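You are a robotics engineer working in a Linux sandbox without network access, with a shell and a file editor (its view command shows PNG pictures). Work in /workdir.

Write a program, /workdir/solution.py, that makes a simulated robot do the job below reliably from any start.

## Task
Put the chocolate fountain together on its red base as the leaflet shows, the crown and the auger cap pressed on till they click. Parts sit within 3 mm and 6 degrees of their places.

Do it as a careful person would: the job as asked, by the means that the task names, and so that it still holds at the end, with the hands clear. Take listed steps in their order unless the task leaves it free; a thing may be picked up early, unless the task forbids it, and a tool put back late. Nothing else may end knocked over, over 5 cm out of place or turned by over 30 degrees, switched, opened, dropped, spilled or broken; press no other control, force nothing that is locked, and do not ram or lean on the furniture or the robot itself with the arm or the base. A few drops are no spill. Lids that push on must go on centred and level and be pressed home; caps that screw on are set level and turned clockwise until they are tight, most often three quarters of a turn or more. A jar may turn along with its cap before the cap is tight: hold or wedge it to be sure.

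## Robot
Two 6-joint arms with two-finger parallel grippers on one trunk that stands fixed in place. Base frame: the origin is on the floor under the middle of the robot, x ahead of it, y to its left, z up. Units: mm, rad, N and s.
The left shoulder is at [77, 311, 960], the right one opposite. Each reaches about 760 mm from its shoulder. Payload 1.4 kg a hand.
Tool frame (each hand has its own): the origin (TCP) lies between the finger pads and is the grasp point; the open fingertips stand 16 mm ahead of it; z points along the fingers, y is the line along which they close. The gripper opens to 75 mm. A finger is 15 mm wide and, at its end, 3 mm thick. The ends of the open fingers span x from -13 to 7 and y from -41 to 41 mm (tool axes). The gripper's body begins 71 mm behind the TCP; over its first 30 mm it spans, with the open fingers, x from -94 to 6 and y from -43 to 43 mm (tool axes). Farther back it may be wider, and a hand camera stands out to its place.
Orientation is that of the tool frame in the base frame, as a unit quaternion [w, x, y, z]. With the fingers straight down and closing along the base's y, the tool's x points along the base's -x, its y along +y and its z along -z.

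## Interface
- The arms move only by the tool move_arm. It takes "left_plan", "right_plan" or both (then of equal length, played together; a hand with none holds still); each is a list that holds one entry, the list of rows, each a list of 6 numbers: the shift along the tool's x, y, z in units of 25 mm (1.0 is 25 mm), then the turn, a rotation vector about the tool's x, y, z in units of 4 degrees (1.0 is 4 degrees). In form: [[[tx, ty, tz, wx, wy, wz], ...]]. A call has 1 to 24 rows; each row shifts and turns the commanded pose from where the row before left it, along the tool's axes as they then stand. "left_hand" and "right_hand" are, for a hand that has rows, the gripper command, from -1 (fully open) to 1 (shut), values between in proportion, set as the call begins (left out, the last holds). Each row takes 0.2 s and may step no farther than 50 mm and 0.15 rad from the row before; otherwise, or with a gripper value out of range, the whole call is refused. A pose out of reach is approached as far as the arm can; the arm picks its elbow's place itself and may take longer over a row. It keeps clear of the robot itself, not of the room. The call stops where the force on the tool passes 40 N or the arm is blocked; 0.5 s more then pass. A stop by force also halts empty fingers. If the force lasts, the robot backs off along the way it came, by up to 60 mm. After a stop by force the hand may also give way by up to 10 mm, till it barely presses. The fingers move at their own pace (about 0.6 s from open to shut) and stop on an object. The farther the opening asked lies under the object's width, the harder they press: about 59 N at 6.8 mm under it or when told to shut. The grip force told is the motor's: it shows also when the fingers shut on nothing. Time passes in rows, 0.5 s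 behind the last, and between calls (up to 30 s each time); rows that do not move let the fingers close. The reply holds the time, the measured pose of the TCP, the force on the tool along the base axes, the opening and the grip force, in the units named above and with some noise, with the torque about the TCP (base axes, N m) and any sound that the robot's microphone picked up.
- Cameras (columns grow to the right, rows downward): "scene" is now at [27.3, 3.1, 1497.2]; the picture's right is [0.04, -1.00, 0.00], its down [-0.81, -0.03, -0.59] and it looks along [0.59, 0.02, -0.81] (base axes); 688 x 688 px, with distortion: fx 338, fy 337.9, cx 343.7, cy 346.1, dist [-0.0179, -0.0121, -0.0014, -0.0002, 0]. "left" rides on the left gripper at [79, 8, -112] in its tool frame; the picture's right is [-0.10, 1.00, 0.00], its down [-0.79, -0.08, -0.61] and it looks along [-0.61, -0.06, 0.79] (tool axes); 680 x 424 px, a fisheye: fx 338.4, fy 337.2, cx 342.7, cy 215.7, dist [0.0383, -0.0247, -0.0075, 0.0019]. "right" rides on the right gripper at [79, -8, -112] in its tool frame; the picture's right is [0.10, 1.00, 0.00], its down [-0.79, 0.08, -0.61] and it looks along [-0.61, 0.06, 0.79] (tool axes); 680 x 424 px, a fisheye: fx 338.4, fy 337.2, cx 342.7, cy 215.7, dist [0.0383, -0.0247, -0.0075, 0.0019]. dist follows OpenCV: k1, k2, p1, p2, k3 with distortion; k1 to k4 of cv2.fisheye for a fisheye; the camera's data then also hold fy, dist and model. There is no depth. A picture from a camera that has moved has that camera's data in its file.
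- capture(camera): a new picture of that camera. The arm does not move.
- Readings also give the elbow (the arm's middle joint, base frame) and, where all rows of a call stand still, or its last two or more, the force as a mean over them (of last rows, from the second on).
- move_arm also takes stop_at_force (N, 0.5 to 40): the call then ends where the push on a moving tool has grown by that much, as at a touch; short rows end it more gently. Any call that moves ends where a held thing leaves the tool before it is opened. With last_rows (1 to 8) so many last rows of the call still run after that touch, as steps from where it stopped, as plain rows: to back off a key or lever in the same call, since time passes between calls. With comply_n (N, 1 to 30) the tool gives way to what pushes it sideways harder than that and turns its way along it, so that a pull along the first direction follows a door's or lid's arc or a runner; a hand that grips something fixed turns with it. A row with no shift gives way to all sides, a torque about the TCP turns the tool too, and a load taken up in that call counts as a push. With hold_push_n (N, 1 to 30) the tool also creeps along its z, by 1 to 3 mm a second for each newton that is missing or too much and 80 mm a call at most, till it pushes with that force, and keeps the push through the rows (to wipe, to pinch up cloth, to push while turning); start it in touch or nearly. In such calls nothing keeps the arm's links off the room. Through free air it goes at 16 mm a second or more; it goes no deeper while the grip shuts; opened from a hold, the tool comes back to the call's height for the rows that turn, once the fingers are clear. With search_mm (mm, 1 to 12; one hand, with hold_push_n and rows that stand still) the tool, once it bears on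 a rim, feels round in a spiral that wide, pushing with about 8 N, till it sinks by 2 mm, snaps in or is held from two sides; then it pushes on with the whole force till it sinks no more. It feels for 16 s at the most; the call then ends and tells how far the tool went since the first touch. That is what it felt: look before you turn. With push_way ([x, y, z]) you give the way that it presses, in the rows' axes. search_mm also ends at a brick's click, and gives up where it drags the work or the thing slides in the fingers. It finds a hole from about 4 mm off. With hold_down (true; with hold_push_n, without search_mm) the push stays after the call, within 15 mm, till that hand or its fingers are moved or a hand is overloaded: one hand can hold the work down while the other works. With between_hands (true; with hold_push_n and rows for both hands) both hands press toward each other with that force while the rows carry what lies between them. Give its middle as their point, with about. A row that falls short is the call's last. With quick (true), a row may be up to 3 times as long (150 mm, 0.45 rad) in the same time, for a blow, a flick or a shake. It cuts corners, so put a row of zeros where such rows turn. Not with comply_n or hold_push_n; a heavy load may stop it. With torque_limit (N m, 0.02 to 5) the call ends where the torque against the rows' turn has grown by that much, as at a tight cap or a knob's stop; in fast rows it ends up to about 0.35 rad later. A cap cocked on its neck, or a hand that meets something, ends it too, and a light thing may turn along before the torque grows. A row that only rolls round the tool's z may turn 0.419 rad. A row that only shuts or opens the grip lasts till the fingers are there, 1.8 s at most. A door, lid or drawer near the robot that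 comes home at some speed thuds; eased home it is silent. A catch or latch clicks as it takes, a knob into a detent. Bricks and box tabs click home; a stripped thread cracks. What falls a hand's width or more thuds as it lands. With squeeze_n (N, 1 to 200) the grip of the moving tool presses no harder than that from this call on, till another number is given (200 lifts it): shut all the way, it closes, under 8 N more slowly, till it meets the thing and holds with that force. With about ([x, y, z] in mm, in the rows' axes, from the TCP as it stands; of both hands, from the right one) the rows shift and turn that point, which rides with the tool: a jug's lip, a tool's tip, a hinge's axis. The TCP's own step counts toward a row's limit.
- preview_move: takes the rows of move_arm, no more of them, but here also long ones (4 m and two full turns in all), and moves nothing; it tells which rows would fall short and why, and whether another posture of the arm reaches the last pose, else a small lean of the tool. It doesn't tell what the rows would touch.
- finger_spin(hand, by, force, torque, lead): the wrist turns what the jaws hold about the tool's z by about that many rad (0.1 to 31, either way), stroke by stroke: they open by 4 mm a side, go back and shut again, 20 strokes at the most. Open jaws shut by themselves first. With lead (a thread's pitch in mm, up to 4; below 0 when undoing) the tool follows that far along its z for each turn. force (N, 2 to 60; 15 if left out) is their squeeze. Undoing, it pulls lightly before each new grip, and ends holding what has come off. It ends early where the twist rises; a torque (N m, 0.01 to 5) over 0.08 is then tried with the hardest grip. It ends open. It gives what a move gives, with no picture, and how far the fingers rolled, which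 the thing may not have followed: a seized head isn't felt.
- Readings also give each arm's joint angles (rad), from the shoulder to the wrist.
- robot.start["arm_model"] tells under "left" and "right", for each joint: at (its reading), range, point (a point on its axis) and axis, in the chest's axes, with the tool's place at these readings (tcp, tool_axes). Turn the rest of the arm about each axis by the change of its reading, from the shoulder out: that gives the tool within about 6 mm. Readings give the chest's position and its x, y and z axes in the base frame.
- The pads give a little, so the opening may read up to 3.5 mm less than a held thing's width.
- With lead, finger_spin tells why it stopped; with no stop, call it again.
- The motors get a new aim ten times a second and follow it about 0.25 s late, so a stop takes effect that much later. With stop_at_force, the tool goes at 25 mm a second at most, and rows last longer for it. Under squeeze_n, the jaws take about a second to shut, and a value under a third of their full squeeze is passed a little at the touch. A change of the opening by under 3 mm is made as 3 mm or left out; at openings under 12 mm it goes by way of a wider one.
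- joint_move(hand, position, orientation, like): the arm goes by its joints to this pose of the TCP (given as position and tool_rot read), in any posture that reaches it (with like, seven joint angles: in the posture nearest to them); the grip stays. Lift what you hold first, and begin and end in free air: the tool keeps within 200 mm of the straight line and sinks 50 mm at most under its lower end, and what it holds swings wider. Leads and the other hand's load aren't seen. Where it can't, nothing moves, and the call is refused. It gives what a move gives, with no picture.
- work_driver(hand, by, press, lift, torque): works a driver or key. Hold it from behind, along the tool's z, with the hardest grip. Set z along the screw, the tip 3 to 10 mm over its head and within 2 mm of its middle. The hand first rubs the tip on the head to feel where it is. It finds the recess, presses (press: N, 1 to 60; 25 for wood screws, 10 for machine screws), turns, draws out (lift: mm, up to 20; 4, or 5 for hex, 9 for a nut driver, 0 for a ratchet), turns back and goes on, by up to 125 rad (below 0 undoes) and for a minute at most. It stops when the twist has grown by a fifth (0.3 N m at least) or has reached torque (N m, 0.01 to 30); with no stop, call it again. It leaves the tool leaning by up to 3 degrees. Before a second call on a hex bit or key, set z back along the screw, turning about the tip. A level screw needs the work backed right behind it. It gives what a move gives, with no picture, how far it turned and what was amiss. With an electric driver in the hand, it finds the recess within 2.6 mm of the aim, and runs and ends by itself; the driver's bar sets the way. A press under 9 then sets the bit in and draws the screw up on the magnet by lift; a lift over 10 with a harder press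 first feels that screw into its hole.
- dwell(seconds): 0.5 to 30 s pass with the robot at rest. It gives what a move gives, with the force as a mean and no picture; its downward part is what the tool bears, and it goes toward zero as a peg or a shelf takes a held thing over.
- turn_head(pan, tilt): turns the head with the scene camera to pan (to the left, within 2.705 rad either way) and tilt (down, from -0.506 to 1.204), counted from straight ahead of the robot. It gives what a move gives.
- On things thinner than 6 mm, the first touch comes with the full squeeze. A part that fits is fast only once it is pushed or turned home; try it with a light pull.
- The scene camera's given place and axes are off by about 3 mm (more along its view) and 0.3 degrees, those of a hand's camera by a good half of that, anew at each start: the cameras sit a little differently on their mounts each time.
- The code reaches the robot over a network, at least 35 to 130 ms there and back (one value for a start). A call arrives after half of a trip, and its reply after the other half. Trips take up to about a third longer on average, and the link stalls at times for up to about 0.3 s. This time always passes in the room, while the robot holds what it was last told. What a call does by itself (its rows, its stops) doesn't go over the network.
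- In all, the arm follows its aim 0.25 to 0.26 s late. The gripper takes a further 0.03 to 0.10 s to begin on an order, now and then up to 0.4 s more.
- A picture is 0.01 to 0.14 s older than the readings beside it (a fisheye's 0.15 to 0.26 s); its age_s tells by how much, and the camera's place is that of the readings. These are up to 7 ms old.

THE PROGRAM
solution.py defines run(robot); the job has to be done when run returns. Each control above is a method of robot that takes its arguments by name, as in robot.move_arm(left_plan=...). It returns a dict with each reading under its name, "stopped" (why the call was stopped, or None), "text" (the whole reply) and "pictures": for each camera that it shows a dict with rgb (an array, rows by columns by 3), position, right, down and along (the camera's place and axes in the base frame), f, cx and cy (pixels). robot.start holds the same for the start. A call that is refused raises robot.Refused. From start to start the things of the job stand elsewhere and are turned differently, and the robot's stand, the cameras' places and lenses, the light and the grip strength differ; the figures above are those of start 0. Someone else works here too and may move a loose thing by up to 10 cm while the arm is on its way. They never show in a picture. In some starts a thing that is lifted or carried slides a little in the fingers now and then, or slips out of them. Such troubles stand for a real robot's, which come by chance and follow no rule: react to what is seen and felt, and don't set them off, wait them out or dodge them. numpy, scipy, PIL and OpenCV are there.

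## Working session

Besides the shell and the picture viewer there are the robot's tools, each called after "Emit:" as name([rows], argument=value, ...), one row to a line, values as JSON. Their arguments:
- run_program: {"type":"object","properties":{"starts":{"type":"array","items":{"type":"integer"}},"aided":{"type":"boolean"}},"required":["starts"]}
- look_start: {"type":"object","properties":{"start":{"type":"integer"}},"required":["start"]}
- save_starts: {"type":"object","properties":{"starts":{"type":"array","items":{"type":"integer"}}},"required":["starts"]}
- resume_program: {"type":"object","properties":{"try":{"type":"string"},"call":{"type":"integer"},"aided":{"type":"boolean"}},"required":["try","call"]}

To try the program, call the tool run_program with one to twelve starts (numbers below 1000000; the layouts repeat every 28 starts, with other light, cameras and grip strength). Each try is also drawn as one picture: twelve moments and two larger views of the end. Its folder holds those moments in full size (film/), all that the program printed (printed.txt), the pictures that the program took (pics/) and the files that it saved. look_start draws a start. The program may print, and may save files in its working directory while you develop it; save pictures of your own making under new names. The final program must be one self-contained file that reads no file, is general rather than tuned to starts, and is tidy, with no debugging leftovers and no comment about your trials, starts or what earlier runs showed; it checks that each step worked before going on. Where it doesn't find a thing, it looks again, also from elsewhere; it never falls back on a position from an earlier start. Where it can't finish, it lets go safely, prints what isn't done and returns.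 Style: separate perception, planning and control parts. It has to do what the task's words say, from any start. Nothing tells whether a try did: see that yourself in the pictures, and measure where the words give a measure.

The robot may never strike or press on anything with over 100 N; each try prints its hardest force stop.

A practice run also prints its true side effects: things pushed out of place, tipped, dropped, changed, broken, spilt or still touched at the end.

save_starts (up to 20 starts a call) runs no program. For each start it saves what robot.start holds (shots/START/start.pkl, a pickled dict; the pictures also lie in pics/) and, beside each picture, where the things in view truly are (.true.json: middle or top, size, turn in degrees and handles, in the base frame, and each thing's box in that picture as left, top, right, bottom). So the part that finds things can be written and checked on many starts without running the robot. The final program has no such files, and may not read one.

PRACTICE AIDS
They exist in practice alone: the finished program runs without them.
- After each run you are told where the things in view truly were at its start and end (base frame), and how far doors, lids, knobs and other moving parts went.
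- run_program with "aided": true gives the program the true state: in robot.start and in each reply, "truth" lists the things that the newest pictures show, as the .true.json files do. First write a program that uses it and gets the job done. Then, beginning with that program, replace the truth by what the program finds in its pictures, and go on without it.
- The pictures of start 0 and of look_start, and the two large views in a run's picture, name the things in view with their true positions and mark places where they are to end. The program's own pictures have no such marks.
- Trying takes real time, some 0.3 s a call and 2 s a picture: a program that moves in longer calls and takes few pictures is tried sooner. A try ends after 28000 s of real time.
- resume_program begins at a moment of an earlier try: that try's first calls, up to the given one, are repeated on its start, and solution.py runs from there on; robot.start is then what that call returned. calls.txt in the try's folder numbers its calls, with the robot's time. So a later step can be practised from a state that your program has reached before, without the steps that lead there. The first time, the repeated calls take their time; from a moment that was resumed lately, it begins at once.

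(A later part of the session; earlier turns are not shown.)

```bash
cd /workdir; cat src/0_head.py src/1_models.py
```

```text
"""Puts the chocolate fountain together on its red base.

Models      the parts as bodies of revolution, the arms and the hands
Perception  finds the parts, and fits their outlines to every picture to track
            both the parts and the errors of the arms' readings
Planning    chooses arms, grips, viewpoints and free paths
Control     moves the soft arms onto planned poses and checks every step

Lengths are in mm, angles in rad; poses are 4 x 4 frames in the robot's base frame.
"""
import contextlib
import functools
import itertools
from dataclasses import dataclass

import cv2
import numpy as np
from scipy import ndimage
from scipy.interpolate import interp1d
from scipy.spatial import ConvexHull
from scipy.spatial.transform import Rotation, Slerp

SIDES = ("left", "right")
DEG = np.pi / 180
UP = np.array([0.0, 0.0, 1.0])


# ============================================================== Geometry

def unit(v):
    v = np.asarray(v, float)
    return v / (np.linalg.norm(v, axis=-1, keepdims=True) + 1e-12)


def turn(rotvec):
    return Rotation.from_rotvec(rotvec).as_matrix()


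def rotvec(rotation):
    return Rotation.from_matrix(rotation).as_rotvec()


def frame(position=(0, 0, 0), rotation=np.eye(3)):
    position, rotation = np.asarray(position, float), np.asarray(rotation, float)
    pose = np.zeros(np.broadcast_shapes(position.shape[:-1], rotation.shape[:-2]) + (4, 4))
    pose[..., :3, :3], pose[..., :3, 3], pose[..., 3, 3] = rotation, position, 1
    return pose


def nudge(twist):
    """The frame that is shifted by twist[:3] and turned by twist[3:]."""
    return frame(twist[:3], cv2.Rodrigues(np.array(twist[3:], float))[0])


def inverse(pose):
    back = np.swapaxes(pose[..., :3, :3], -1, -2)
    return frame(-(back @ pose[..., :3, 3:])[..., 0], back)


def apply(pose, points):
    """Points (n x 3) carried by one frame or by a stack of frames."""
    return np.asarray(points, float) @ np.swapaxes(pose[..., :3, :3], -1, -2) + pose[..., None, :3, 3]


def skew(v):
    return np.array([[0, -v[2], v[1]], [v[2], 0, -v[0]], [-v[1], v[0], 0]])


def adjoint(pose):
    """Takes a twist in the pose's own axes to the axes that the pose is given in."""
    rotation = pose[:3, :3]
    return np.block([[rotation, skew(pose[:3, 3]) @ rotation], [np.zeros((3, 3)), rotation]])


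def aligning(start, end):
    """The shortest rotation that takes one direction to another."""
    axis = np.cross(start, end)
    return turn(unit(axis) * np.arctan2(np.linalg.norm(axis), np.dot(start, end)))


def angle_between(a, b):
    return np.arctan2(np.linalg.norm(np.cross(a, b), axis=-1), np.sum(a * b, axis=-1))


def hand_rotation(yaw, tilt):
    """Fingers that close horizontally and lean from the vertical by tilt, towards yaw."""
    yaw, tilt = np.broadcast_arrays(yaw, tilt)
    ahead = np.stack([np.cos(yaw), np.sin(yaw), 0 * yaw], -1)
    along = ahead * np.sin(tilt)[..., None] - UP * np.cos(tilt)[..., None]
    across = np.cross(UP, ahead)
    return np.stack([np.cross(across, along), across, along], -1)


# ============================================================== Models

TABLE = 730.0
PEG = 80.0      # how high over the table the auger bears on the base's drive peg

CREASE, SMOOTH, FAINT, UNSEEN = 1, 0, -1, -2


class Shape:
    """A body of revolution about z.

    Its profile runs counter-clockwise through rows (r, z, mark). A CREASE shows as a line from
    any side, a SMOOTH row only as a part of the outline, a FAINT row not at all; behind an
    UNSEEN row, the outline up to the next row is not used either. Showing is the share of the
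    lines that is not covered by features which the profile leaves out."""

    def __init__(self, rows, showing=1.0):
        rows, self.showing = np.array(rows, float), showing
        self.start, self.mark = rows[:, :2], rows[:, 2]
        self.end = np.roll(self.start, -1, 0)
        self.normal = unit((self.end - self.start)[:, ::-1] * [1, -1])
        self.radius, self.height = self.start.max(0)
        stout = np.maximum(self.start, [min(self.radius, 13), -np.inf])
        self.hull = ConvexHull(np.vstack([stout, stout * [-1, 1]])).equations

    def distance(self, points):
        """Roughly how far points are outside the body's convex hull."""
        flat = np.stack([np.hypot(points[..., 0], points[..., 1]), points[..., 2]], -1)
        planes = self.hull[self.hull[:, 0] > -1e-6]
        return (flat @ planes[:, :2].T + planes[:, 2]).max(-1)

    def surface(self, count):
        """Points on the rings of the profile."""
        a = np.linspace(0, 2 * np.pi, count, endpoint=False)
        return np.vstack([np.c_[r * np.cos(a), r * np.sin(a), np.full(count, z)] for r, z in self.start])

    def outline(self, eye, step):
        """Points on the lines that an eye sees, and the lines' directions."""
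        far, bearing = np.hypot(eye[0], eye[1]) + 1e-6, np.arctan2(eye[1], eye[0])
        points, tangents = [], []
        for i, (r, z) in enumerate(self.start):
            if r == 0 or self.mark[i] < SMOOTH:
                continue
            a = np.linspace(0, 2 * np.pi, max(12, int(2 * np.pi * r / step)), endpoint=False)
            before, after = (n[0] * (far * np.cos(a) - r) + n[1] * (eye[2] - z) > 0
                             for n in (self.normal[i - 1], self.normal[i]))
            a = a[(before != after) | (before & (self.mark[i] == CREASE))] + bearing
            points.append(np.c_[r * np.cos(a), r * np.sin(a), np.full(len(a), z)])
            tangents.append(np.c_[-np.sin(a), np.cos(a), 0 * a])
        for start, end, n, mark in zip(self.start, self.end, self.normal, self.mark):
            if n[0] < 0.05 or mark == UNSEEN:
                continue
            grazing = (n[0] * start[0] + n[1] * (start[1] - eye[2])) / (n[0] * far)
            if abs(grazing) >= 1:
                continue
            count = max(1, int(np.linalg.norm(end - start) / step))
            rz = start + ((np.arange(count) + 0.5) / count)[:, None] * (end - start)
            for a in bearing + np.arccos(grazing) * np.array([1, -1]):
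                plane = np.array([[np.cos(a), np.sin(a), 0], UP])
                points.append(rz @ plane)
                tangents.append(np.tile(unit(end - start) @ plane, (count, 1)))
        return np.vstack(points), np.vstack(tangents)

    def hides(self, points, eye, skip=1.5):
        """Which of the points the body hides from the eye."""
        length = np.linalg.norm(eye - points, axis=1, keepdims=True)
        ray = (eye - points) / length
        dr, dz = (self.end - self.start).T
        dz = np.where(np.abs(dz) < 1e-3, 1e-3, dz)
        r0 = self.start[:, 0] + dr / dz * (points[:, 2:] - self.start[:, 1])
        r1 = dr / dz * ray[:, 2:]
        a = np.sum(ray[:, :2] ** 2, 1, keepdims=True) - r1 * r1 + 1e-12
        b = np.sum(points[:, :2] * ray[:, :2], 1, keepdims=True) - r0 * r1
        c = np.sum(points[:, :2] ** 2, 1, keepdims=True) - r0 * r0
        root = np.sqrt(np.maximum(b * b - a * c, 0))
        hidden = np.zeros(len(points), bool)
        for t in ((-b - root) / a, (-b + root) / a):
            share = (points[:, 2:] + t * ray[:, 2:] - self.start[:, 1]) / dz
            hidden |= np.any((root > 0) & (t > skip) & (t < length) & (share >= 0) & (share <= 1), 1)
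        return hidden


class OpenFingers:
    """The edges of the fully open fingers that their own camera sees, in the tool frame."""

    showing = 1.0
    OUTER = [(7, 39.65, 13), (7, 41.2, 5), (7, 42.85, -5), (7, 45.05, -15), (7, 49.4, -25), (7, 57.7, -45)]
    INNER = [(-6.8, 37.5, 13), (-14.3, 37.5, 5), (-24.7, 37.5, -10), (-40.4, 37.5, -35)]

    def outline(self, eye, step):
        points, tangents = [], []
        for edge, sign in itertools.product((self.OUTER, self.INNER), (1, -1)):
            for start, end in itertools.pairwise(np.array(edge) * [1, sign, 1]):
                count = int(np.linalg.norm(end - start) / step)
                points += list(np.linspace(start, end, count, endpoint=False))
                tangents += [unit(end - start)] * count
        return np.array(points), np.array(tangents)


def tier(radius, skirt):
    return Shape([(radius, 0, CREASE)] + [(r, z, SMOOTH) for r, z in skirt] + [
        (21.4, 14.9, CREASE), (21.3, 26.7, CREASE), (18.2, 26.7, CREASE), (18.3, 12.7, SMOOTH),
        (radius - 2, 0, FAINT)])


SHAPES = {
    "base": Shape([(0, 0, SMOOTH), (66.5, 0.5, CREASE), (69.3, 4.3, SMOOTH), (69, 41, SMOOTH),
                   (65.5, 50.5, SMOOTH), (58.8, 55.9, SMOOTH), (56, 57.9, CREASE), (11.7, 58.2, CREASE),
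                   (11.4, 70.5, SMOOTH), (3.9, 70.5, FAINT), (3.8, 83.3, SMOOTH), (0, 83.3, SMOOTH)]),
    "basin": Shape([(13.3, 0, FAINT), (58.4, -0.3, SMOOTH), (66, 3.3, SMOOTH), (71.9, 7.6, SMOOTH),
                    (76.7, 16.8, SMOOTH), (79.9, 29, CREASE), (79.1, 29, FAINT), (68.8, 6.9, CREASE),
                    (59.4, 2, CREASE), (22.1, 1.8, CREASE), (22.2, 12.5, CREASE), (21.7, 29.5, CREASE),
                    (19.4, 29.2, SMOOTH), (18.6, 14, CREASE), (13.2, 12.4, CREASE)], showing=0.9),
    "auger": Shape([(0, 0, SMOOTH), (12.7, 0, CREASE), (12.7, 14.3, FAINT), (5, 14.3, FAINT),
                    (5, 122, FAINT), (4.9, 145.3, CREASE), (3, 145.3, FAINT), (2.9, 157.5, SMOOTH),
                    (0, 157.5, SMOOTH)], showing=0.75),
    "tower": Shape([(17.5, 0, CREASE), (17.5, 42.1, FAINT), (20.9, 42.1, FAINT), (20.9, 45.3, CREASE),
                    (17.5, 45.5, CREASE), (17.5, 133.4, FAINT), (14.9, 133.5, CREASE), (14.9, 0, SMOOTH)]),
    "large tier": tier(54.8, [(50.1, 5.7), (37.8, 11.7)]),
    "medium tier": tier(43.8, [(40.4, 5.9), (32.1, 12.3)]),
    "small tier": tier(33.8, [(31.8, 5.8), (27, 12.3)]),
    "spacer": Shape([(21.8, 0, CREASE), (21.8, 15.5, SMOOTH), (18.5, 15.3, SMOOTH), (18.6, 0.2, CREASE)]),
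    "crown": Shape([(21.4, 0, CREASE), (21.5, 10.2, CREASE), (21.8, 13, CREASE), (27.7, 23.5, CREASE),
                    (25.8, 23.4, FAINT), (19.2, 13, CREASE), (15.1, 12.5, CREASE), (15, 10, FAINT),
                    (18.3, 10, FAINT), (18.3, 0, FAINT)], showing=0.9),
    "cap": Shape([(0, 0, SMOOTH), (10.7, 0, CREASE), (10.7, 18.7, SMOOTH), (7.9, 22.5, SMOOTH),
                  (4.2, 24.6, SMOOTH), (0, 25.2, SMOOTH)]),
    "stand": Shape([(0, 0, SMOOTH), (27.8, 0.2, CREASE), (27.8, 9.5, CREASE), (4, 9.5, UNSEEN),
                    (4, 22, FAINT), (0, 22, SMOOTH)]),
    "fingers": OpenFingers(),
}

# Rings (r, z) on each part's surface, and their colour.
COLOURS = {
    "base": [(69.5, 25, "red"), (63, 53.5, "red"), (40, 58.5, "steel")],
    "basin": [(45, 3, "steel"), (72, 18, "steel")],
    "large tier": [(36, 12.5, "steel"), (46, 8, "steel")],
    "medium tier": [(33, 12.5, "steel")],
    "small tier": [(26, 13, "steel")],
    "crown": [(22, 19, "steel")],
    "spacer": [(22, 8, "dark"), (18.2, 8, "dark")],
    "tower": [(14.5, 122, "dark")],
    "cap": [(10.8, 9, "red"), (5, 24.5, "red")],
    "stand": [(21, 10, "wood")],
}


class Kinematics:
    """A six-joint arm: a vertical axis, three parallel ones, and two that meet in the wrist."""

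    STIFFNESS = np.array([80, 80, 80, 12, 12, 12])    # of the joints, in N m per rad

    def __init__(self, model, chest):
        used = [0, 1, 3, 4, 5, 6]
        self.rest = frame(np.add(model["tcp"], chest),
                          Rotation.from_matrix(np.transpose(model["tool_axes"])).as_matrix())
        self.points = np.array(model["point"])[used] + chest
        axes, along = unit(np.array(model["axis"])[used]), self.rest[:3, 2]
        self.points[4] += axes[4] * np.dot(self.points[5] - self.points[4], axes[4])
        link = unit(self.points[4] - self.points[3])
        sense = np.sign([axes[0] @ UP, 1, 1, 1, axes[4] @ np.cross(axes[1], link), axes[5] @ along])
        self.axes = axes * sense[:, None]
        self.at = np.array(model["at"])[used] * sense
        self.limits = np.sort(np.array(model["range"])[used] * sense[:, None])
        self.foot = self.points[0]
        self.wrist = apply(inverse(self.rest), self.points[4:5])[0]
        outward = np.cross(axes[1], UP)
        self.bearing = np.arctan2(outward[1], outward[0])
        flat = (self.points[:5] - self.foot) @ (UP + 1j * outward)
        self.shoulder, (self.upper, self.lower, self.link) = flat[1], np.diff(flat[1:])
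        self.bend_axis = self.rest[:3, :3].T @ self.axes[4]
        self.bend_at = np.arcsin(along @ np.cross(self.axes[4], link))

    def links(self, q):
        """How each link has moved from its place in the model."""
        change, moved = np.asarray(q) - self.at, [np.eye(4)]
        for i, (axis, point) in enumerate(zip(self.axes, self.points)):
            k, a = skew(axis), change[..., i, None, None]
            rotation = np.eye(3) + np.sin(a) * k + (1 - np.cos(a)) * (k @ k)
            moved.append(moved[-1] @ frame(point - rotation @ point, rotation))
        return np.stack(moved[1:], -3)

    def tool(self, q):
        return self.links(q)[..., 5, :, :] @ self.rest

    def skeleton(self, q):
        """A point on each joint's axis, and the axes."""
        links = self.links(q)
        points = np.einsum("...ijk,ik->...ij", links[..., :3, :3], self.points) + links[..., :3, 3]
        return points, np.einsum("...ijk,ik->...ij", links[..., :3, :3], self.axes)

    def joints(self, pose):
        """The joint angles of a pose, elbow up; NaN where it is too far."""
        wrist = apply(pose, [self.wrist])[..., 0, :] - self.foot
        bearing = np.arctan2(wrist[..., 1], wrist[..., 0])
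        outward = np.stack([np.cos(bearing), np.sin(bearing), 0 * bearing], -1)
        plane, pitch_axis, along = UP + 1j * outward, np.cross(UP, outward), pose[..., :3, 2]
        link = np.sum(along * plane, -1)
        link = link / np.abs(link)
        span = np.sum(wrist * plane, -1) - self.shoulder - link * abs(self.link)
        a, b, c = abs(self.upper), abs(self.lower), np.abs(span)
        with np.errstate(invalid="ignore"):
            upper = span * np.exp(-1j * np.arccos((a * a + c * c - b * b) / (2 * a * c)))
            lower = span * np.exp(1j * np.arccos((b * b + c * c - a * a) / (2 * b * c)))
            pitches = [np.angle(upper / self.upper), np.angle(lower / self.lower), np.angle(link / self.link)]
        link = UP * link.real[..., None] + outward * link.imag[..., None]
        bend_axis = np.cross(pitch_axis, link)
        bend = np.arcsin(np.sum(along * np.cross(bend_axis, link), -1)) - self.bend_at
        rolled = pose[..., :3, :3] @ self.bend_axis
        roll = np.arctan2(np.sum(np.cross(bend_axis, rolled) * along, -1), np.sum(bend_axis * rolled, -1))
        return self.at + np.stack([bearing - self.bearing, pitches[0], pitches[1] - pitches[0],
                                   pitches[2] - pitches[1], bend, roll], -1)

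    def margin(self, q):
        """How far a posture is from the joints' ends, a stretched elbow and a flat wrist."""
        spare = np.array([[0.1, 0.1, 0.45, 0.1, 0.3, 0.1], [0.1, 0.1, 0.3, 0.1, 0.3, 0.1]])
        return np.minimum(q - self.limits[:, 0] - spare[0], self.limits[:, 1] - spare[1] - q).min(-1)

    def torques(self, q):
        """Roughly what the arm's weight loads each joint with, in N m."""
        points, axes = self.skeleton(q)
        centres = np.vstack([(points[1:4] + points[2:5]) / 2, points[5] + 20 * axes[5]])
        weights = -9.81e-3 * np.array([1.3, 1.0, 0.4, 1.0])[:, None] * UP
        carried = np.arange(6)[:, None] <= [1, 2, 3, 5]
        moments = np.cross(centres - points[:, None], weights)
        return np.einsum("jk,jkl,jl->j", carried, moments, axes)

    def levers(self, q):
        """What each joint is loaded with by a newton that pushes the tool up, in N m."""
        points, axes = self.skeleton(q)
        return np.sum(np.cross(self.tool(q)[..., None, :3, 3] - points, UP) * axes, -1) / 1000

    def spring(self, q, force):
        """How far the joints' commands have to lead for the tool to bear down with a force."""
        return -force * self.levers(q) / self.STIFFNESS


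def box(xs, ys, zs):
    return np.array(list(itertools.product(xs, ys, zs)), float)


# The plate that both arms stand on, as the corners of a box.
PLATE = np.array([[-90, -430, 825], [160, 430, 866]])


def hand_pieces(gap):
    """The hand as convex pieces in the tool frame: two fingers, rail, motor, camera, bracket."""
    finger = np.array([(7, 0, 16), (7, 3, 16), (-3, 0, 16), (-3, 3, 16), (-13, 0, 5), (-13, 4, 5),
                       (7, 0, -55), (7, 25, -52), (-64, 0, -47), (-64, 25, -52)]) + [0, gap / 2, 0]
    wide = max(46, gap / 2 + 25)
    return [finger, finger * [1, -1, 1],
            box((-94, 8), (-wide, wide), (-55, -95)), box((-74, -14), (-30, 30), (-95, -190)),
            box((67, 95), (-21, 21), (-100, -130)), box((-14, 70), (-10, 10), (-118, -140))]


def link_balls(kinematics, q):
    """Balls (centres, radii) round the arm from its shoulder to its wrist."""
    joints = kinematics.skeleton(q)[0]
    shares = np.linspace(0, 1, 6)[:, None]
    limbs = [joints[..., i, None, :] * (1 - shares) + joints[..., i + 1, None, :] * shares for i in (1, 2)]
    return np.concatenate(limbs + [joints[..., 4:5, :]], -2), np.r_[[55] * 6, [50] * 6, 58]
```

```bash
cd /workdir; cat src/4_planning.py
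```

```text
# ============================================================== Planning

FINGERTIP = np.array([7.0, 0.0, 16.0])
OPEN = 75.0


@dataclass(frozen=True)
class Step:
    """How a part is gripped and where it belongs."""
    kind: str
    width: float    # of the part where the fingers close on it
    grip: float     # height of the fingertips over the part's foot
    depth: float    # how far they reach past its axis
    tilts: tuple    # of the hand, in degrees, best first
    hover: float    # height of its foot over the table: clear of all that is built,
    gates: dict     # where it meets each part that it fits closely,
    seat: float     # and at rest
    click: float = 0    # about how hard it has to be pressed on, in N

    @property
    def opening(self):
        return np.clip(self.width + 14, 38, OPEN)

    def dislike(self, tilt):
        """What it costs to grip with another tilt than the best."""
        return 0.5 * np.sqrt(abs(tilt / DEG - self.tilts[0]) / 5)

    def grasp(self, yaw, tilt):
        """The tool's pose in the part's frame; a steep hand takes a tall part higher up."""
        rotation = hand_rotation(yaw, tilt)
        depth = self.depth + np.interp(tilt / DEG, [-30, 0, 45, 75], [-11, -6, 0, 3.5])
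        height = self.grip if tilt > 47 * DEG else max(self.grip, SHAPES[self.kind].height - 35)
        height += 10 * max(0, -np.sin(tilt))
        return frame(np.cross(rotation[..., 1], UP) * depth + UP * height - rotation @ FINGERTIP, rotation)


LEAFLET = [
    Step("basin", 43.6, 10, 2, (45, 38, 50), 100, {"base": 70.5}, 58),
    Step("auger", 10, 129, 4, (55, 48, 62, 70), 112, {"base": 83.5}, 72),
    Step("tower", 35, 62, 8, (58, 50, 66, 74), 245, {"auger": 194, "basin": 87.5}, 72),
    Step("large tier", 42.5, 16.5, 1, (54,), 245, {"tower": 192.8}, 105),
    Step("spacer", 43.6, 3, 2, (48, 43), 245, {"tower": 205.5}, 132.5),
    Step("medium tier", 42.5, 16.5, 1, (50, 45, 54), 245, {"tower": 192.8}, 136),
    Step("spacer", 43.6, 3, 2, (48, 43), 245, {"tower": 205.5}, 163.5),
    Step("small tier", 42.5, 16.5, 1, (50, 45, 54), 245, {"tower": 192.8}, 167.5),
    Step("crown", 56, 15, 1, (50, 45, 54), 245, {"tower": 205.5}, 195.5, click=10),
    Step("cap", 21.2, 6, 3, (48, 43, 38), 245, {"auger": 229.5}, 218, click=12),
]
STEP_OF = {step.kind: step for step in LEAFLET}


def backed_off(tool, distance):
    return frame(tool[..., :3, 3] - distance * tool[..., :3, 2], tool[..., :3, :3])


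def raised(pose, height):
    return frame(pose[..., :3, 3] + UP * height, pose[..., :3, :3])


def heading(tool):
    """A hand's yaw, as told by the line along which its fingers close."""
    return np.arctan2(-tool[..., 0, 1], tool[..., 1, 1])


def carrying(held, spot, yaw):
    """The tool's pose that stands a held part upright on a spot."""
    usual = hand_rotation(0, 45 * DEG)
    level = aligning(usual @ held[:3, 2], UP) @ usual
    rotation = turn(np.multiply.outer(yaw - heading(level), UP)) @ level
    return frame(spot - rotation @ held[:3, 3], rotation)


@functools.cache
def hand_points(gap):
    """Points all over the hand, in the tool frame."""
    points = []
    for piece, spacing in zip(hand_pieces(gap), (8, 8, 16, 24, 12, 16)):
        corners = piece[ConvexHull(piece).simplices]
        shares = np.array([(a, b, 12 - a - b) for a in range(13) for b in range(13 - a)]) / 12
        dense = np.vstack([piece, (shares @ corners).reshape(-1, 3)])
        points += [piece, dense[np.unique(dense // spacing, axis=0, return_index=True)[1]]]
    return np.vstack(points)


class Obstacles:
    """What one arm has to keep clear of, now or once some parts have moved to other poses."""

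    FAR = 60.0

    def __init__(self, world, clutter, arm, ignore=(), moved=None, other_arm=True):
        self.arm, self.clutter = arm, clutter
        poses = {part: world.pose(part) for part in world.parts if part.parent is not arm} | (moved or {})
        self.bodies = [(part.shape, inverse(pose)) for part, pose in poses.items() if part not in ignore]
        self.load = [apply(world.held(part), part.shape.surface(12))
                     for part in world.carried(arm) if part not in ignore]
        self.hulls, self.balls = [], []
        for other in world.arms.values():
            if other_arm and other is not arm:
                self.hulls += [ConvexHull(apply(world.pose(other), piece)).equations
                               for piece in hand_pieces(other.gap)]
                self.balls += zip(*link_balls(other.kinematics, other.q))

    def distance(self, points):
        """From each point to the nearest thing on the table, or to the other arm."""
        result = np.full(points.shape[:-1], np.inf) if self.clutter is None else self.clutter.distance(points)
        for shape, back in self.bodies:
            own = points @ back[:3, :3].T + back[:3, 3]
            near = np.abs(own - UP * shape.height / 2).max(-1) < max(shape.radius, shape.height / 2) + 2 * self.FAR
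            result[near] = np.minimum(result[near], shape.distance(own[near]))
        for planes in self.hulls:
            result = np.minimum(result, (points @ planes[:, :3].T + planes[:, 3]).max(-1) - 10)
        for centre, radius in self.balls:
            result = np.minimum(result, np.linalg.norm(points - centre, axis=-1) - radius - 10)
        return result

    def clearance(self, q, gap, table=True):
        """The room round the arm, its hand and its load in each posture."""
        hand = apply(self.arm.true_tool(q), np.vstack([hand_points(round(gap))] + self.load))
        centres, radii = link_balls(self.arm.kinematics, q)
        plate = np.linalg.norm(np.maximum(PLATE[0] - hand, hand - PLATE[1]).clip(0), axis=-1) - 6
        rooms = [self.distance(hand), plate, self.distance(centres) - radii, centres[..., 2] - radii - TABLE]
        if table:
            rooms.append(hand[..., 2] - TABLE)
        return np.minimum(np.concatenate(rooms, -1).min(-1), self.FAR)

    def cost(self, tools, gap, room=25, least=2, table=False):
        """How awkward each row of tool poses is; infinite where it is out of reach or too tight."""
        q = self.arm.joints_for(tools)
        margin = np.nan_to_num(self.arm.kinematics.margin(q), nan=-1).min(-1)
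        lowest = apply(tools, hand_points(round(gap)))[..., 2].min((-2, -1))
        cost, able = np.full(margin.shape, np.inf), (margin > 0) & (lowest > TABLE)
        if able.any():
            clearance = self.clearance(q[able], gap, table).min(-1)
            bend = np.abs(np.cos(q[able][..., 4])).max(-1)
            tightness = np.where(clearance < least, np.inf, 6 * (1 - clearance / room).clip(0) ** 2)
            cost[able] = tightness + 4 * (clearance < 4) + 2 * (1 - margin[able] / 0.3).clip(0) ** 2 + bend ** 2
        return cost


@dataclass
class Transfer:
    """Which hand takes a part and how, and where on the table it sets it down if not on the stack."""
    cost: float
    part: Part
    step: Step
    side: str
    tilt: float
    yaw: float
    stopover: np.ndarray = None


class Planner:
    """Chooses grips, viewpoints and paths."""

    YAWS = np.arange(-150, 151, 6) * DEG
    STEEP = (36, 20, 0, -18, -30)
    APPROACH = 45
    TIGHT = 4       # the cost from which a grip is worth avoiding
    EDGE = 120      # how near the table's edge a load is better not lifted high

    def __init__(self, world):
        self.world, self.clutter = world, None
        self.tried = []     # the transfers that have been begun

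    def obstacles(self, side, **options):
        return Obstacles(self.world, self.clutter, self.world.arms[side], **options)

    @staticmethod
    def parked(side):
        outward = 1 if side == "left" else -1
        return frame([320, 450 * outward, 1010], hand_rotation(-10 * DEG * outward, 22 * DEG))

    def before(self, grasp):
        """Where the hand waits before it goes in for a grasp."""
        return raised(backed_off(grasp, self.APPROACH), 10)

    def lookouts(self, part, step, grasp):
        """Poses, best first, for a look at a part from where the hand cannot meet it, were it moved."""
        before = self.before(grasp)
        top = apply(self.world.pose(part), part.shape.surface(8))[:, 2].max()
        rise = top + 10 - apply(before, hand_points(round(step.opening)))[:, 2].min()
        return [raised(before, rise), before] if rise > 5 else [before]

    def grasp_costs(self, side, part, step, grasps, moved=None):
        """What it costs to reach for a part with each of some tool poses."""
        beneath = [part.parent, *self.world.carried(part.parent)] if isinstance(part.parent, Part) else []
        return self.obstacles(side, ignore=[part, *beneath], moved=moved).cost(
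            np.stack([self.before(grasps), grasps, raised(grasps, self.APPROACH)], 1), step.opening)

    def place_costs(self, side, part, step, stack, held):
        """For each yaw, what it costs to lower a held part on to the stack and to watch that."""
        foot = self.world.pose(stack[0])[:3, 3]
        seated = carrying(held, foot + UP * step.seat, self.YAWS)
        tools = np.stack([raised(seated, step.hover - step.seat + 5), seated, backed_off(seated, 60)], 1)
        own = self.obstacles(side, ignore=[part, *stack], other_arm=False).cost(tools, step.opening)
        own += self.press_cost(self.world.arms[side], seated, step.click)
        views, costs = self.watch_costs(opposite(side), step, foot, ignore=[part], other_arm=False)
        return own + np.minimum((costs + self.parallax_cost(side, self.YAWS[:, None], heading(views))).min(1), 12)

    @staticmethod
    def press_cost(arm, tools, force):
        """Grows as the command has to lead so far that the robot would take the arm to be blocked."""
        q = np.nan_to_num(arm.joints_for(tools))
        lead = arm.true_tool(q + arm.kinematics.spring(q, force)) - arm.true_tool(q)
        return ((np.linalg.norm(lead[:, :3, 3], axis=1) - 70) / 12).clip(0) ** 2

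    @staticmethod
    def parallax_cost(side, yaw, watcher_yaw):
        apart = (yaw - watcher_yaw) * (1 if side == "right" else -1)
        return ((apart - 105 * DEG) / (30 * DEG)) ** 2

    def viewpoints(self, side, target, distances, elevations):
        """Tool poses from which the hand's camera has a target in front of its fingers."""
        distance, elevation, yaw = box(distances, np.multiply(elevations, DEG), self.YAWS[::2]).T
        rotation = hand_rotation(yaw, 62 * DEG - elevation)
        eye = target - distance[:, None] * hand_rotation(yaw, 90 * DEG - elevation)[..., 2]
        return frame(eye - rotation @ self.world.arms[side].mount[:3, 3], rotation), distance, elevation

    def watch_costs(self, side, step, foot, **options):
        target = foot + UP * (np.mean(list(step.gates.values())) + step.seat + step.grip) / 2
        tools, distance, elevation = self.viewpoints(side, target, (250, 290, 340, 400), (12, 20, 28, 36))
        costs = self.obstacles(side, **options).cost(tools[:, None], OPEN, room=45, least=25, table=True)
        return tools, costs + (distance - 250) / 100 + np.abs(elevation - 20 * DEG) / (20 * DEG)

    def watch(self, side, step, foot):
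        """Poses, best first, from which a hand can watch the other one at work over a foot."""
        holder = self.world.arms[opposite(side)]
        tools, costs = self.watch_costs(side, step, foot)
        costs += self.parallax_cost(holder.side, heading(self.world.pose(holder)), heading(tools))
        return ranked(tools, costs)

    def overlook(self, side, target, yaw):
        """Poses, best first, that look down on a target from a safe height, at about a yaw."""
        tools, distance, _ = self.viewpoints(side, target, (330, 390, 450), (40, 50, 60))
        costs = self.obstacles(side).cost(tools[:, None], OPEN, room=60, least=50, table=True)
        return ranked(tools, costs + (distance - 330) / 100 + ((heading(tools) - yaw) / (30 * DEG)) ** 2)

    def grips(self, part, step, tilts, moved=None):
        """Yields, for each hand and tilt, the best way there is to take a part."""
        for tilt, side in itertools.product(np.multiply(tilts, DEG), SIDES):
            costs = self.grasp_costs(side, part, step, self.world.pose(part) @ step.grasp(self.YAWS, tilt), moved)
            if np.isfinite(costs).any():
                yield Transfer(costs.min(), part, step, side, tilt, self.YAWS[costs.argmin()])

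    def transfers(self, part, step, stack):
        """Ways to bring a part to the stack with one grip."""
        options = list(self.grips(part, step, step.tilts))
        for option in options:
            held = inverse(step.grasp(0, option.tilt))
            option.cost += self.place_costs(option.side, part, step, stack, held).min() + step.dislike(option.tilt)
        return [option for option in options if option.cost < np.inf]

    def handy_spots(self, part, step, stack, moved=None):
        """Free spots on the table, and what it will cost to take a part from each to the stack."""
        spots = box(np.arange(280, 640, 24), np.arange(-400, 401, 24), [TABLE])
        foot = self.world.pose(stack[0])[:3, 3]
        room = np.minimum(self.clutter.free_round(spots), self.world.room(spots))
        room = np.minimum(room, np.linalg.norm(spots - foot, axis=1) - SHAPES["basin"].radius) - part.shape.radius
        order = np.argsort(-np.minimum(room, 45) + 0.03 * np.linalg.norm(spots - [400, 0, TABLE], axis=1))[:40]
        spots, room = spots[order[room[order] > 8]], room[order[room[order] > 8]]
        tilt, costs = step.tilts[0] * DEG, np.full(len(spots), np.inf)
        for side in SIDES if len(spots) else ():
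            onward = self.place_costs(side, part, step, stack, inverse(step.grasp(0, tilt))).min()
            takes = [self.grasp_costs(side, part, step, frame(spot) @ step.grasp(self.YAWS[::2], tilt), moved).min()
                     for spot in spots]
            costs = np.minimum(costs, np.add(takes, onward))
        return spots, costs + 3 * (1 - room / 30).clip(0) ** 2

    def set_down(self, side, part, step, held, spots, costs):
        """The best of the spots for a held part: its cost, and the tool's pose there."""
        best = np.inf, None
        for i in np.argsort(costs):
            if costs[i] >= best[0]:
                break
            tools = carrying(held, spots[i], self.YAWS)
            total = costs[i] + self.grasp_costs(side, part, step, tools)
            if total.min() < best[0]:
                best = total.min(), tools[total.argmin()]
        return best

    def relays(self, part, step, stack, moved=None):
        """Ways to move a part to a spot from which one grip brings it to the stack."""
        options = list(self.grips(part, step, step.tilts[:1] + self.STEEP))
        spots, costs = self.handy_spots(part, step, stack, moved) if options else (None, None)
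        for option in options:
            held = inverse(step.grasp(0, option.tilt))
            cost, tool = self.set_down(option.side, part, step, held, spots, costs)
            option.cost += cost + 2 + step.dislike(option.tilt)
            option.stopover = None if tool is None else (tool @ held)[:3, 3]
        return [option for option in options if option.cost < np.inf]

    def rescues(self, part, step, stack, moved):
        """Ways to get a part out now that will be shut in once other parts have moved."""
        later = np.inf
        for option in self.grips(part, step, step.tilts + self.STEEP, moved):
            later = min(later, option.cost)
            if later < self.TIGHT:
                return []
        if all(option.cost > later - 1 for option in self.grips(part, step, step.tilts[:1] + self.STEEP)):
            return []
        return self.relays(part, step, stack, moved)

    def novel(self, options):
        """The options, best first; one that was tried in vain counts as worse."""
        def cost(option):
            same = [old for old in self.tried if (old.part, old.side) == (option.part, option.side)]
            return option.cost + sum(0.4 + 1.2 * (old.tilt == option.tilt) for old in same)
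        return sorted(options, key=cost)

    def next_transfers(self, loose, stack, look_ahead):
        """Yields what to carry next: a part that the stack would shut in, the next part, or one in its way."""
        steps, base, moved = LEAFLET[len(stack) - 1:], self.world.pose(stack[0]), {}
        known = [(part, step) for part, step in zip(loose, steps) if part in self.world.parts]
        for part, step in known if look_ahead else ():
            if moved:
                yield from self.novel(self.rescues(part, step, stack, moved))
            moved[part] = raised(base, step.seat)
        parts = [part for part, step in known if step.kind == steps[0].kind]
        parts = [part for part in parts if part.parent is stack[0]] or parts
        direct = self.novel(option for part in parts for option in self.transfers(part, steps[0], stack))
        yield from (option for option in direct if option.cost < self.TIGHT + 1)
        relays = [option for part in parts for option in self.relays(part, steps[0], stack)]
        yield from self.novel(relays + [option for option in direct if option.cost >= self.TIGHT + 1])
        apart = {other: min(np.linalg.norm((self.world.pose(other) - self.world.pose(part))[:3, 3]) for part in parts)
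                 for other, _ in known if other not in parts and other.parent is None}
        for other in sorted(apart, key=apart.get):
            if apart[other] < 170:
                yield from self.novel(self.relays(other, STEP_OF[other.kind], stack))

    @staticmethod
    def routes(arm, ends):
        """Yields lists of postures that lead from one to another: straight, or by way of higher ones."""
        yield ends
        tools = arm.true_tool(ends)
        inward = unit((arm.kinematics.foot - tools[:, :3, 3]) * [1, 1, 0])
        for height, pull in itertools.product((840, 900, 960, 1020, 1070), (0, 70, 140, 220, -80)):
            places = np.c_[tools[:, :2, 3], np.maximum(tools[:, 2, 3], height)] + pull * inward
            vias = arm.joints_for(frame(places, tools[:, :3, :3]))
            able = np.nan_to_num(arm.kinematics.margin(vias), nan=-1) > 0
            for used in ([0], [1], [0, 1]):
                if able[used].all():
                    yield np.vstack([ends[:1], vias[used], ends[1:]])

    def inland_routes(self, arm, goal):
        """Yields routes to a posture that begin by carrying a load away from the table's edge."""
        start = arm.true_tool(arm.q)
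        if self.clutter.inland(start[:3, 3]) < self.EDGE:
            for via in arm.joints_for(frame(start[:3, 3] + box((50, 100), (-50, 0, 50), [20]), start[:3, :3])):
                if arm.kinematics.margin(via) > 0:
                    yield from (np.vstack([arm.q, route]) for route in self.routes(arm, np.array([via, goal])))

    def fall_risk(self, places):
        """From 0 to 1, how likely a load that slips at each place is to end on the floor."""
        return ramp(self.clutter.inland(places), self.EDGE, 0) * ramp(places[:, 2] - TABLE, 60, 180)

    def paths(self, side, goal, gap):
        """Yields free paths to a tool pose as lists of postures, first the short and safe ones."""
        arm, obstacles = self.world.arms[side], self.obstacles(side)
        ends, loaded = np.array([arm.q, arm.joints_for(goal)]), bool(self.world.carried(arm))
        if not np.isfinite(ends).all():
            return
        candidates = []
        for route in itertools.chain(self.routes(arm, ends), self.inland_routes(arm, ends[1]) if loaded else ()):
            q = np.vstack([np.linspace(a, b, 2 + int(np.abs(b - a).max() / 0.035))[1:]
                           for a, b in itertools.pairwise(route)])
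            places = arm.true_tool(np.vstack([arm.q, q]))[:, :3, 3]
            steps = np.linalg.norm(np.diff(places, axis=0), axis=1)
            risk = self.fall_risk(places[1:]) if loaded else 0
            candidates.append((np.sum(steps * (1 + 4 * risk)), q, np.cumsum(steps)))
        candidates.sort(key=lambda candidate: candidate[0])
        first, last = obstacles.clearance(ends, gap)
        for room in (30, 16, 9):
            for _, q, run in candidates:
                needed = np.minimum(np.minimum(first + 0.2 * run, last + 0.2 * (run[-1] - run)) - 4, room)
                if all(np.all(obstacles.clearance(q[some], gap) >= needed[some])
                       for some in (slice(2, None, 8), slice(None))):
                    yield q


def opposite(side):
    return SIDES[1 - SIDES.index(side)]


def ranked(poses, costs):
    order = np.argsort(costs)
    return poses[order[np.isfinite(costs[order])]]
```

```bash
cd /workdir; cat src/6_job.py
```

```text
# ============================================================== The job

class Assembly:
    """Finds the parts and mounts them one by one."""

    ATTEMPTS = 9    # moves that may pass without a part being mounted
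    PRESSING = np.r_[3, 6, np.arange(8, 24, 1.5)]
    TWISTS = np.array([0, 5, 5, 5]) * DEG

    def __init__(self, robot):
        self.world = World(robot.start)
        self.planner, self.eyes = Planner(self.world), Eyes(robot, self.world)
        self.hands = {side: Hand(robot, self.world, self.planner, self.eyes, side) for side in SIDES}
        self.base, self.stand = Part("base"), Part("stand")
        self.stack, self.loose = [self.base], [Part(step.kind) for step in LEAFLET]
        for side in SIDES:
            self.world.fit_fingers(View(side, robot.start["pictures"][side]))

    @property
    def step(self):
        return LEAFLET[len(self.stack) - 1]

    def built(self, kind):
        return next(part for part in self.stack if part.kind == kind)

    def plumb(self):
        """The upright line through the middle of the base."""
        return frame(apply(self.world.pose(self.base), [UP * 45])[0] - UP * 45)

    def axis(self, kind):
        """The line along a part of the stack."""
        if kind == "base":
            return self.plumb
        return lambda: self.world.pose(self.built(kind)) @ frame(-UP * STEP_OF[kind].seat)

    # ---------------------------------------------------------- keeping track of the parts

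    def missing(self):
        return [part for part in [self.base, *self.loose] if part not in self.world.parts]

    def search(self, view):
        """Looks in a view for the parts that are missing or no longer where they were."""
        world, fits = self.world, self.world.observe(view)
        doubted = [part for part, fit in fits.items() if not fit.good and part.parent is None and part.kind in COLOURS]
        if world.carried(self.base):
            doubted = [part for part in doubted if part is not self.base]
            in_sight = [fits[part] for part in self.stack if part in fits]
            if in_sight and good_share(in_sight) < 0.5:
                world.follow(view, self.base)
        wanted = [self.stand if part.kind == "auger" else part for part in self.missing()]
        places = {part: world.pose(part) for part in doubted}
        for part in places:
            world.forget(part)
        wanted = [part for part in dict.fromkeys([*places, *wanted]) if part not in world.parts]
        if wanted:
            for part in Survey(world, view).find(wanted):
                if part in places:
                    world.put(part, places[part], ON_TABLE)
        for part in self.missing():
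            if part.kind == "auger" and self.stand in world.parts:
                world.put(part, raised(world.pose(self.stand), 10), ON_PEG, self.stand)

    def look_round(self, thorough, attempt):
        """Looks over the table with both hands' cameras, which also tells the arms' errors."""
        middle = np.mean([self.world.pose(part)[:3, 3] for part in self.world.carried(None)] or [[450, 0, TABLE]], 0)
        middle[0] += (0, -130, 110)[attempt % 3]
        for hand, inward in zip(self.hands.values(), (-1, 1)):
            for yaw, aside in ((40, -100), (5, 0), (75, 60), (95, -150))[:3 if thorough else 4]:
                if hand.part is None and (thorough or self.missing()):
                    with contextlib.suppress(Trouble):
                        target = middle + [0, aside * inward, 0]
                        hand.travel(self.planner.overlook(hand.side, target, yaw * inward * DEG)[:6])
                    self.search(self.eyes.picture(hand.side))
            hand.park()

    def review(self, attempt):
        """Clears the view and checks from above where everything is."""
        for hand in self.hands.values():
            hand.park()
        scene, earlier = self.eyes.picture("scene"), self.planner.clutter
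        self.search(scene)
        if earlier is None or self.missing():
            self.planner.clutter = Survey(self.world, scene).clutter(earlier)
            self.look_round(earlier is None, attempt)
            self.world.observe(scene)
        self.planner.clutter = Survey(self.world, scene).clutter(earlier)
        if self.base in self.missing() or all(part in self.missing() for part in self.loose
                                              if part.kind == self.step.kind):
            raise Trouble("cannot find: " + ", ".join(part.kind for part in self.missing()))

    def in_place(self, part):
        """Whether the part, as last seen, sits where the present step wants it."""
        placed = inverse(self.plumb()) @ self.world.pose(part)
        off = np.linalg.norm(placed[:3, 3] - UP * (self.step.seat + 1))
        return off < 3 and angle_between(placed[:3, 2], UP) < 6 * DEG

    def shows_after_release(self, part):
        views = [self.eyes.picture(side) for side in SIDES]
        if part in self.eyes.recognise(views):
            return True
        self.world.loosen(part, ASKEW)
        return part in self.eyes.recognise(views)

    # ---------------------------------------------------------- moving the parts

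    def lift(self, hand):
        """Raises a held part clear of the table or of the stack."""
        if self.base in self.world.parts and hand.standing(self.plumb)[1] < 25:
            hand.glide(self.plumb, STEP_OF[hand.part.kind].hover + 5)
        else:
            start = hand.pose
            for height in (6, 15, self.planner.APPROACH):
                hand.reach(raised(start, height))

    def set_down(self, hand, spot=None):
        """Stands the held part on the table, at a given spot or at a handy one."""
        part, step = hand.part, STEP_OF[hand.part.kind]
        spots, costs = self.planner.handy_spots(part, step, self.stack) if spot is None else ([spot], [0])
        tool = self.planner.set_down(hand.side, part, step, self.world.held(part), spots, np.minimum(costs, 50))[1]
        if tool is None:
            raise Trouble(f"there is no room to set the {part.kind} down")
        hand.travel([raised(tool, self.planner.APPROACH)])
        hand.inspect(afresh=True)
        self.lower(hand, (tool @ self.world.held(part))[:3, 3])

    def lower(self, hand, spot):
        """Lets the held part down on to a spot on the table below it."""
        part, line = hand.part, functools.partial(frame, np.r_[spot[:2], TABLE])
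        hand.sink(line, 0, hand.inspect)
        hand.ease(line)
        hand.release(frame(np.r_[self.world.pose(part)[:2, 3], TABLE]), None)
        hand.aim_at(part)

    def watch(self, hand, afresh=False):
        """Checks with both hands' cameras how the held part and the stack stand to each other."""
        for part in self.stack:
            wobbles = afresh and part.kind in STEP_OF[hand.part.kind].gates and part is not self.base
            self.world.loosen(part, WOBBLE if wobbles else STACK_CREEP)
        if hand.inspect(opposite(hand.side), afresh=afresh).isdisjoint(self.stack):
            raise Trouble("the fountain is not where it was")

    def bring_over(self, hand):
        """Carries the held part over the stack, and the other hand to where it can watch."""
        step, held, foot = self.step, self.world.held(hand.part), self.world.pose(self.base)[:3, 3]
        costs = self.planner.place_costs(hand.side, hand.part, step, self.stack, held)
        costs += np.minimum(ndimage.maximum_filter1d(costs, 3), costs + 3)     # leave room to turn either way
        hand.travel(ranked(carrying(held, foot + UP * (step.hover + 5), self.planner.YAWS), costs)[:4])
        watcher = self.hands[opposite(hand.side)]
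        watcher.travel(self.planner.watch(watcher.side, step, foot)[:8], OPEN)
        self.watch(hand, afresh=True)

    def mount(self, hand):
        """Lowers the held part on to the stack, presses it on if it has to click, and lets go."""
        step, part, watch = self.step, hand.part, functools.partial(self.watch, hand)
        self.bring_over(hand)
        hand.snapped, hand.stall = False, 0.0
        for kind, gate in step.gates.items():
            line = self.axis(kind)
            hand.thread(line, gate, watch)
        seated = hand.sink(line, step.seat, watch)
        hand.ease(line)
        near = hand.standing(line)[0] < step.seat + 10
        if step.click and near and not hand.snapped:
            with contextlib.suppress(Trouble):
                hand.press(hand.pose, self.PRESSING)
        if not near or step.click and not hand.snapped:
            raise Trouble(f"the {part.kind} does not go home")
        if step.click:      # it stays on, whatever follows
            self.add_to_stack(part)
        if part.kind == "cap":
            return self.balance(hand)
        self.leave_centred(hand)
        shows = self.shows_after_release(part)
        if not step.click:
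            if not (self.in_place(part) if shows else seated):
                raise Trouble(f"the {part.kind} does not sit in its place")
            self.add_to_stack(part)

    def leave_centred(self, hand):
        with contextlib.suppress(Trouble):
            hand.centre(self.plumb, functools.partial(self.watch, hand))
        self.let_go(hand)

    def let_go(self, hand):
        """Releases the held part on its seat."""
        seat = self.step.seat if hand.part in self.loose else STEP_OF[hand.part.kind].seat
        over = hand.standing(self.plumb)[0] - seat
        hand.release(frame(self.world.pose(hand.part)[:3, 3] - UP * over), self.base)

    def leans(self):
        """Whether the capped auger, as last seen, has tipped against the tower."""
        return np.linalg.norm((self.world.pose(self.built("cap")) - self.plumb())[:2, 3]) > 1.8

    def balance(self, hand):
        """Lets go of the capped auger, and rights it again till it stays upright."""
        cap, rotation = hand.part, turn(-UP * self.TWISTS.sum() / 2) @ hand.pose[:3, :3]
        grasp = frame(rotation=rotation) @ frame(-self.world.held(cap)[:3, 3])
        self.leave_centred(hand)
        for attempt in range(self.ATTEMPTS):
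            if attempt:
                self.tries(self.right_auger, hand, cap, grasp)
            hand.wait(10)
            self.world.loosen(cap, TIPPING)
            if not self.shows_after_release(cap):
                raise Trouble("the cap does not show on the auger")
            if not self.leans():
                break

    def right_auger(self, hand, cap, grasp):
        """Takes the auger by its cap, and turns it a little for a steadier seat on the peg."""
        hand.close_on(cap, STEP_OF[cap.kind], lambda: frame(self.world.pose(cap)[:3, 3]) @ grasp)
        for twist in self.TWISTS:
            hand.rock(self.plumb, 0, twist)
        self.leave_centred(hand)

    def add_to_stack(self, part):
        self.loose[self.loose.index(part)] = self.loose[0]
        del self.loose[0]
        self.stack.append(part)
        if part.kind == "tower":    # it has righted the auger
            self.world.put(self.built("auger"), self.world.pose(part), ON_PEG, self.base)

    def pick_next(self, attempt):
        """Grips the part that is to be carried next; returns the hand and the transfer."""
        for transfer in self.planner.next_transfers(self.loose, self.stack, look_ahead=attempt < 4):
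            with contextlib.suppress(NoPath):
                self.hands[transfer.side].pick(transfer)
                return self.hands[transfer.side], transfer
        raise Trouble(f"the {self.step.kind} is out of reach")

    def advance(self, attempt):
        """Carries one part on to the stack, or to a better place on the table."""
        self.review(attempt)
        for hand in self.hands.values():
            if hand.part:
                once_more = hand.part.kind == self.step.kind and attempt % 2
                return self.mount(hand) if once_more else self.set_down(hand)
        hand, transfer = self.pick_next(attempt)
        gripped_at, on_table = hand.grip_height(), self.world.pose(hand.part)[2, 3] < TABLE + 3
        self.lift(hand)
        hand.inspect(afresh=True)
        if on_table and hand.grip_height() > gripped_at + 12:
            self.lower(hand, self.world.pose(hand.part)[:3, 3])
            raise Trouble(f"the {transfer.part.kind} has slid in the fingers")
        if transfer.stopover is None:
            self.mount(hand)
        else:
            self.set_down(hand, transfer.stopover)
            self.planner.tried.clear()

    def withdraw(self, hand):
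        """Gets a hand out from among the things after any trouble."""
        hand.lead, hand.stall = np.zeros(6), 0.0
        if hand.part in self.stack:
            self.let_go(hand)
        if hand.part:
            hand.grip(0)
            if hand.state.gap > 4:
                return self.lift(hand)
            hand.part.slipped_at = hand.pose[:3, 3]
            self.world.forget(hand.part)
        if hand.state.gap < hand.opening - 4:
            hand.grip(hand.opening)
        if self.planner.obstacles(hand.side).clearance(hand.state.q, hand.state.gap) < 20:
            hand.reach(self.planner.before(hand.pose))

    def tries(self, action, *arguments):
        """Does an action, and clears the hands if it goes wrong."""
        try:
            action(*arguments)
        except Exception as trouble:    # what is not foreseen must not leave a part in mid-air either
            print("Trouble:", trouble)
            for hand in self.hands.values():
                    self.withdraw(hand)

    def run(self):
        attempt = 0
        while self.loose and attempt < self.ATTEMPTS:
            left = len(self.loose)
            self.tries(self.advance, attempt)
            attempt = attempt + 1 if len(self.loose) == left else 0
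        for hand in 3 * list(self.hands.values()):
            if hand.part:
                self.tries(self.set_down, hand)
            self.tries(hand.park)
        if self.loose:
            print("Not mounted:", ", ".join(part.kind for part in self.loose))
        elif self.leans():
            print("All parts are mounted, but the auger leans against the tower.")
        else:
            print("All parts are mounted.")


def run(robot):
    Assembly(robot).run()
```

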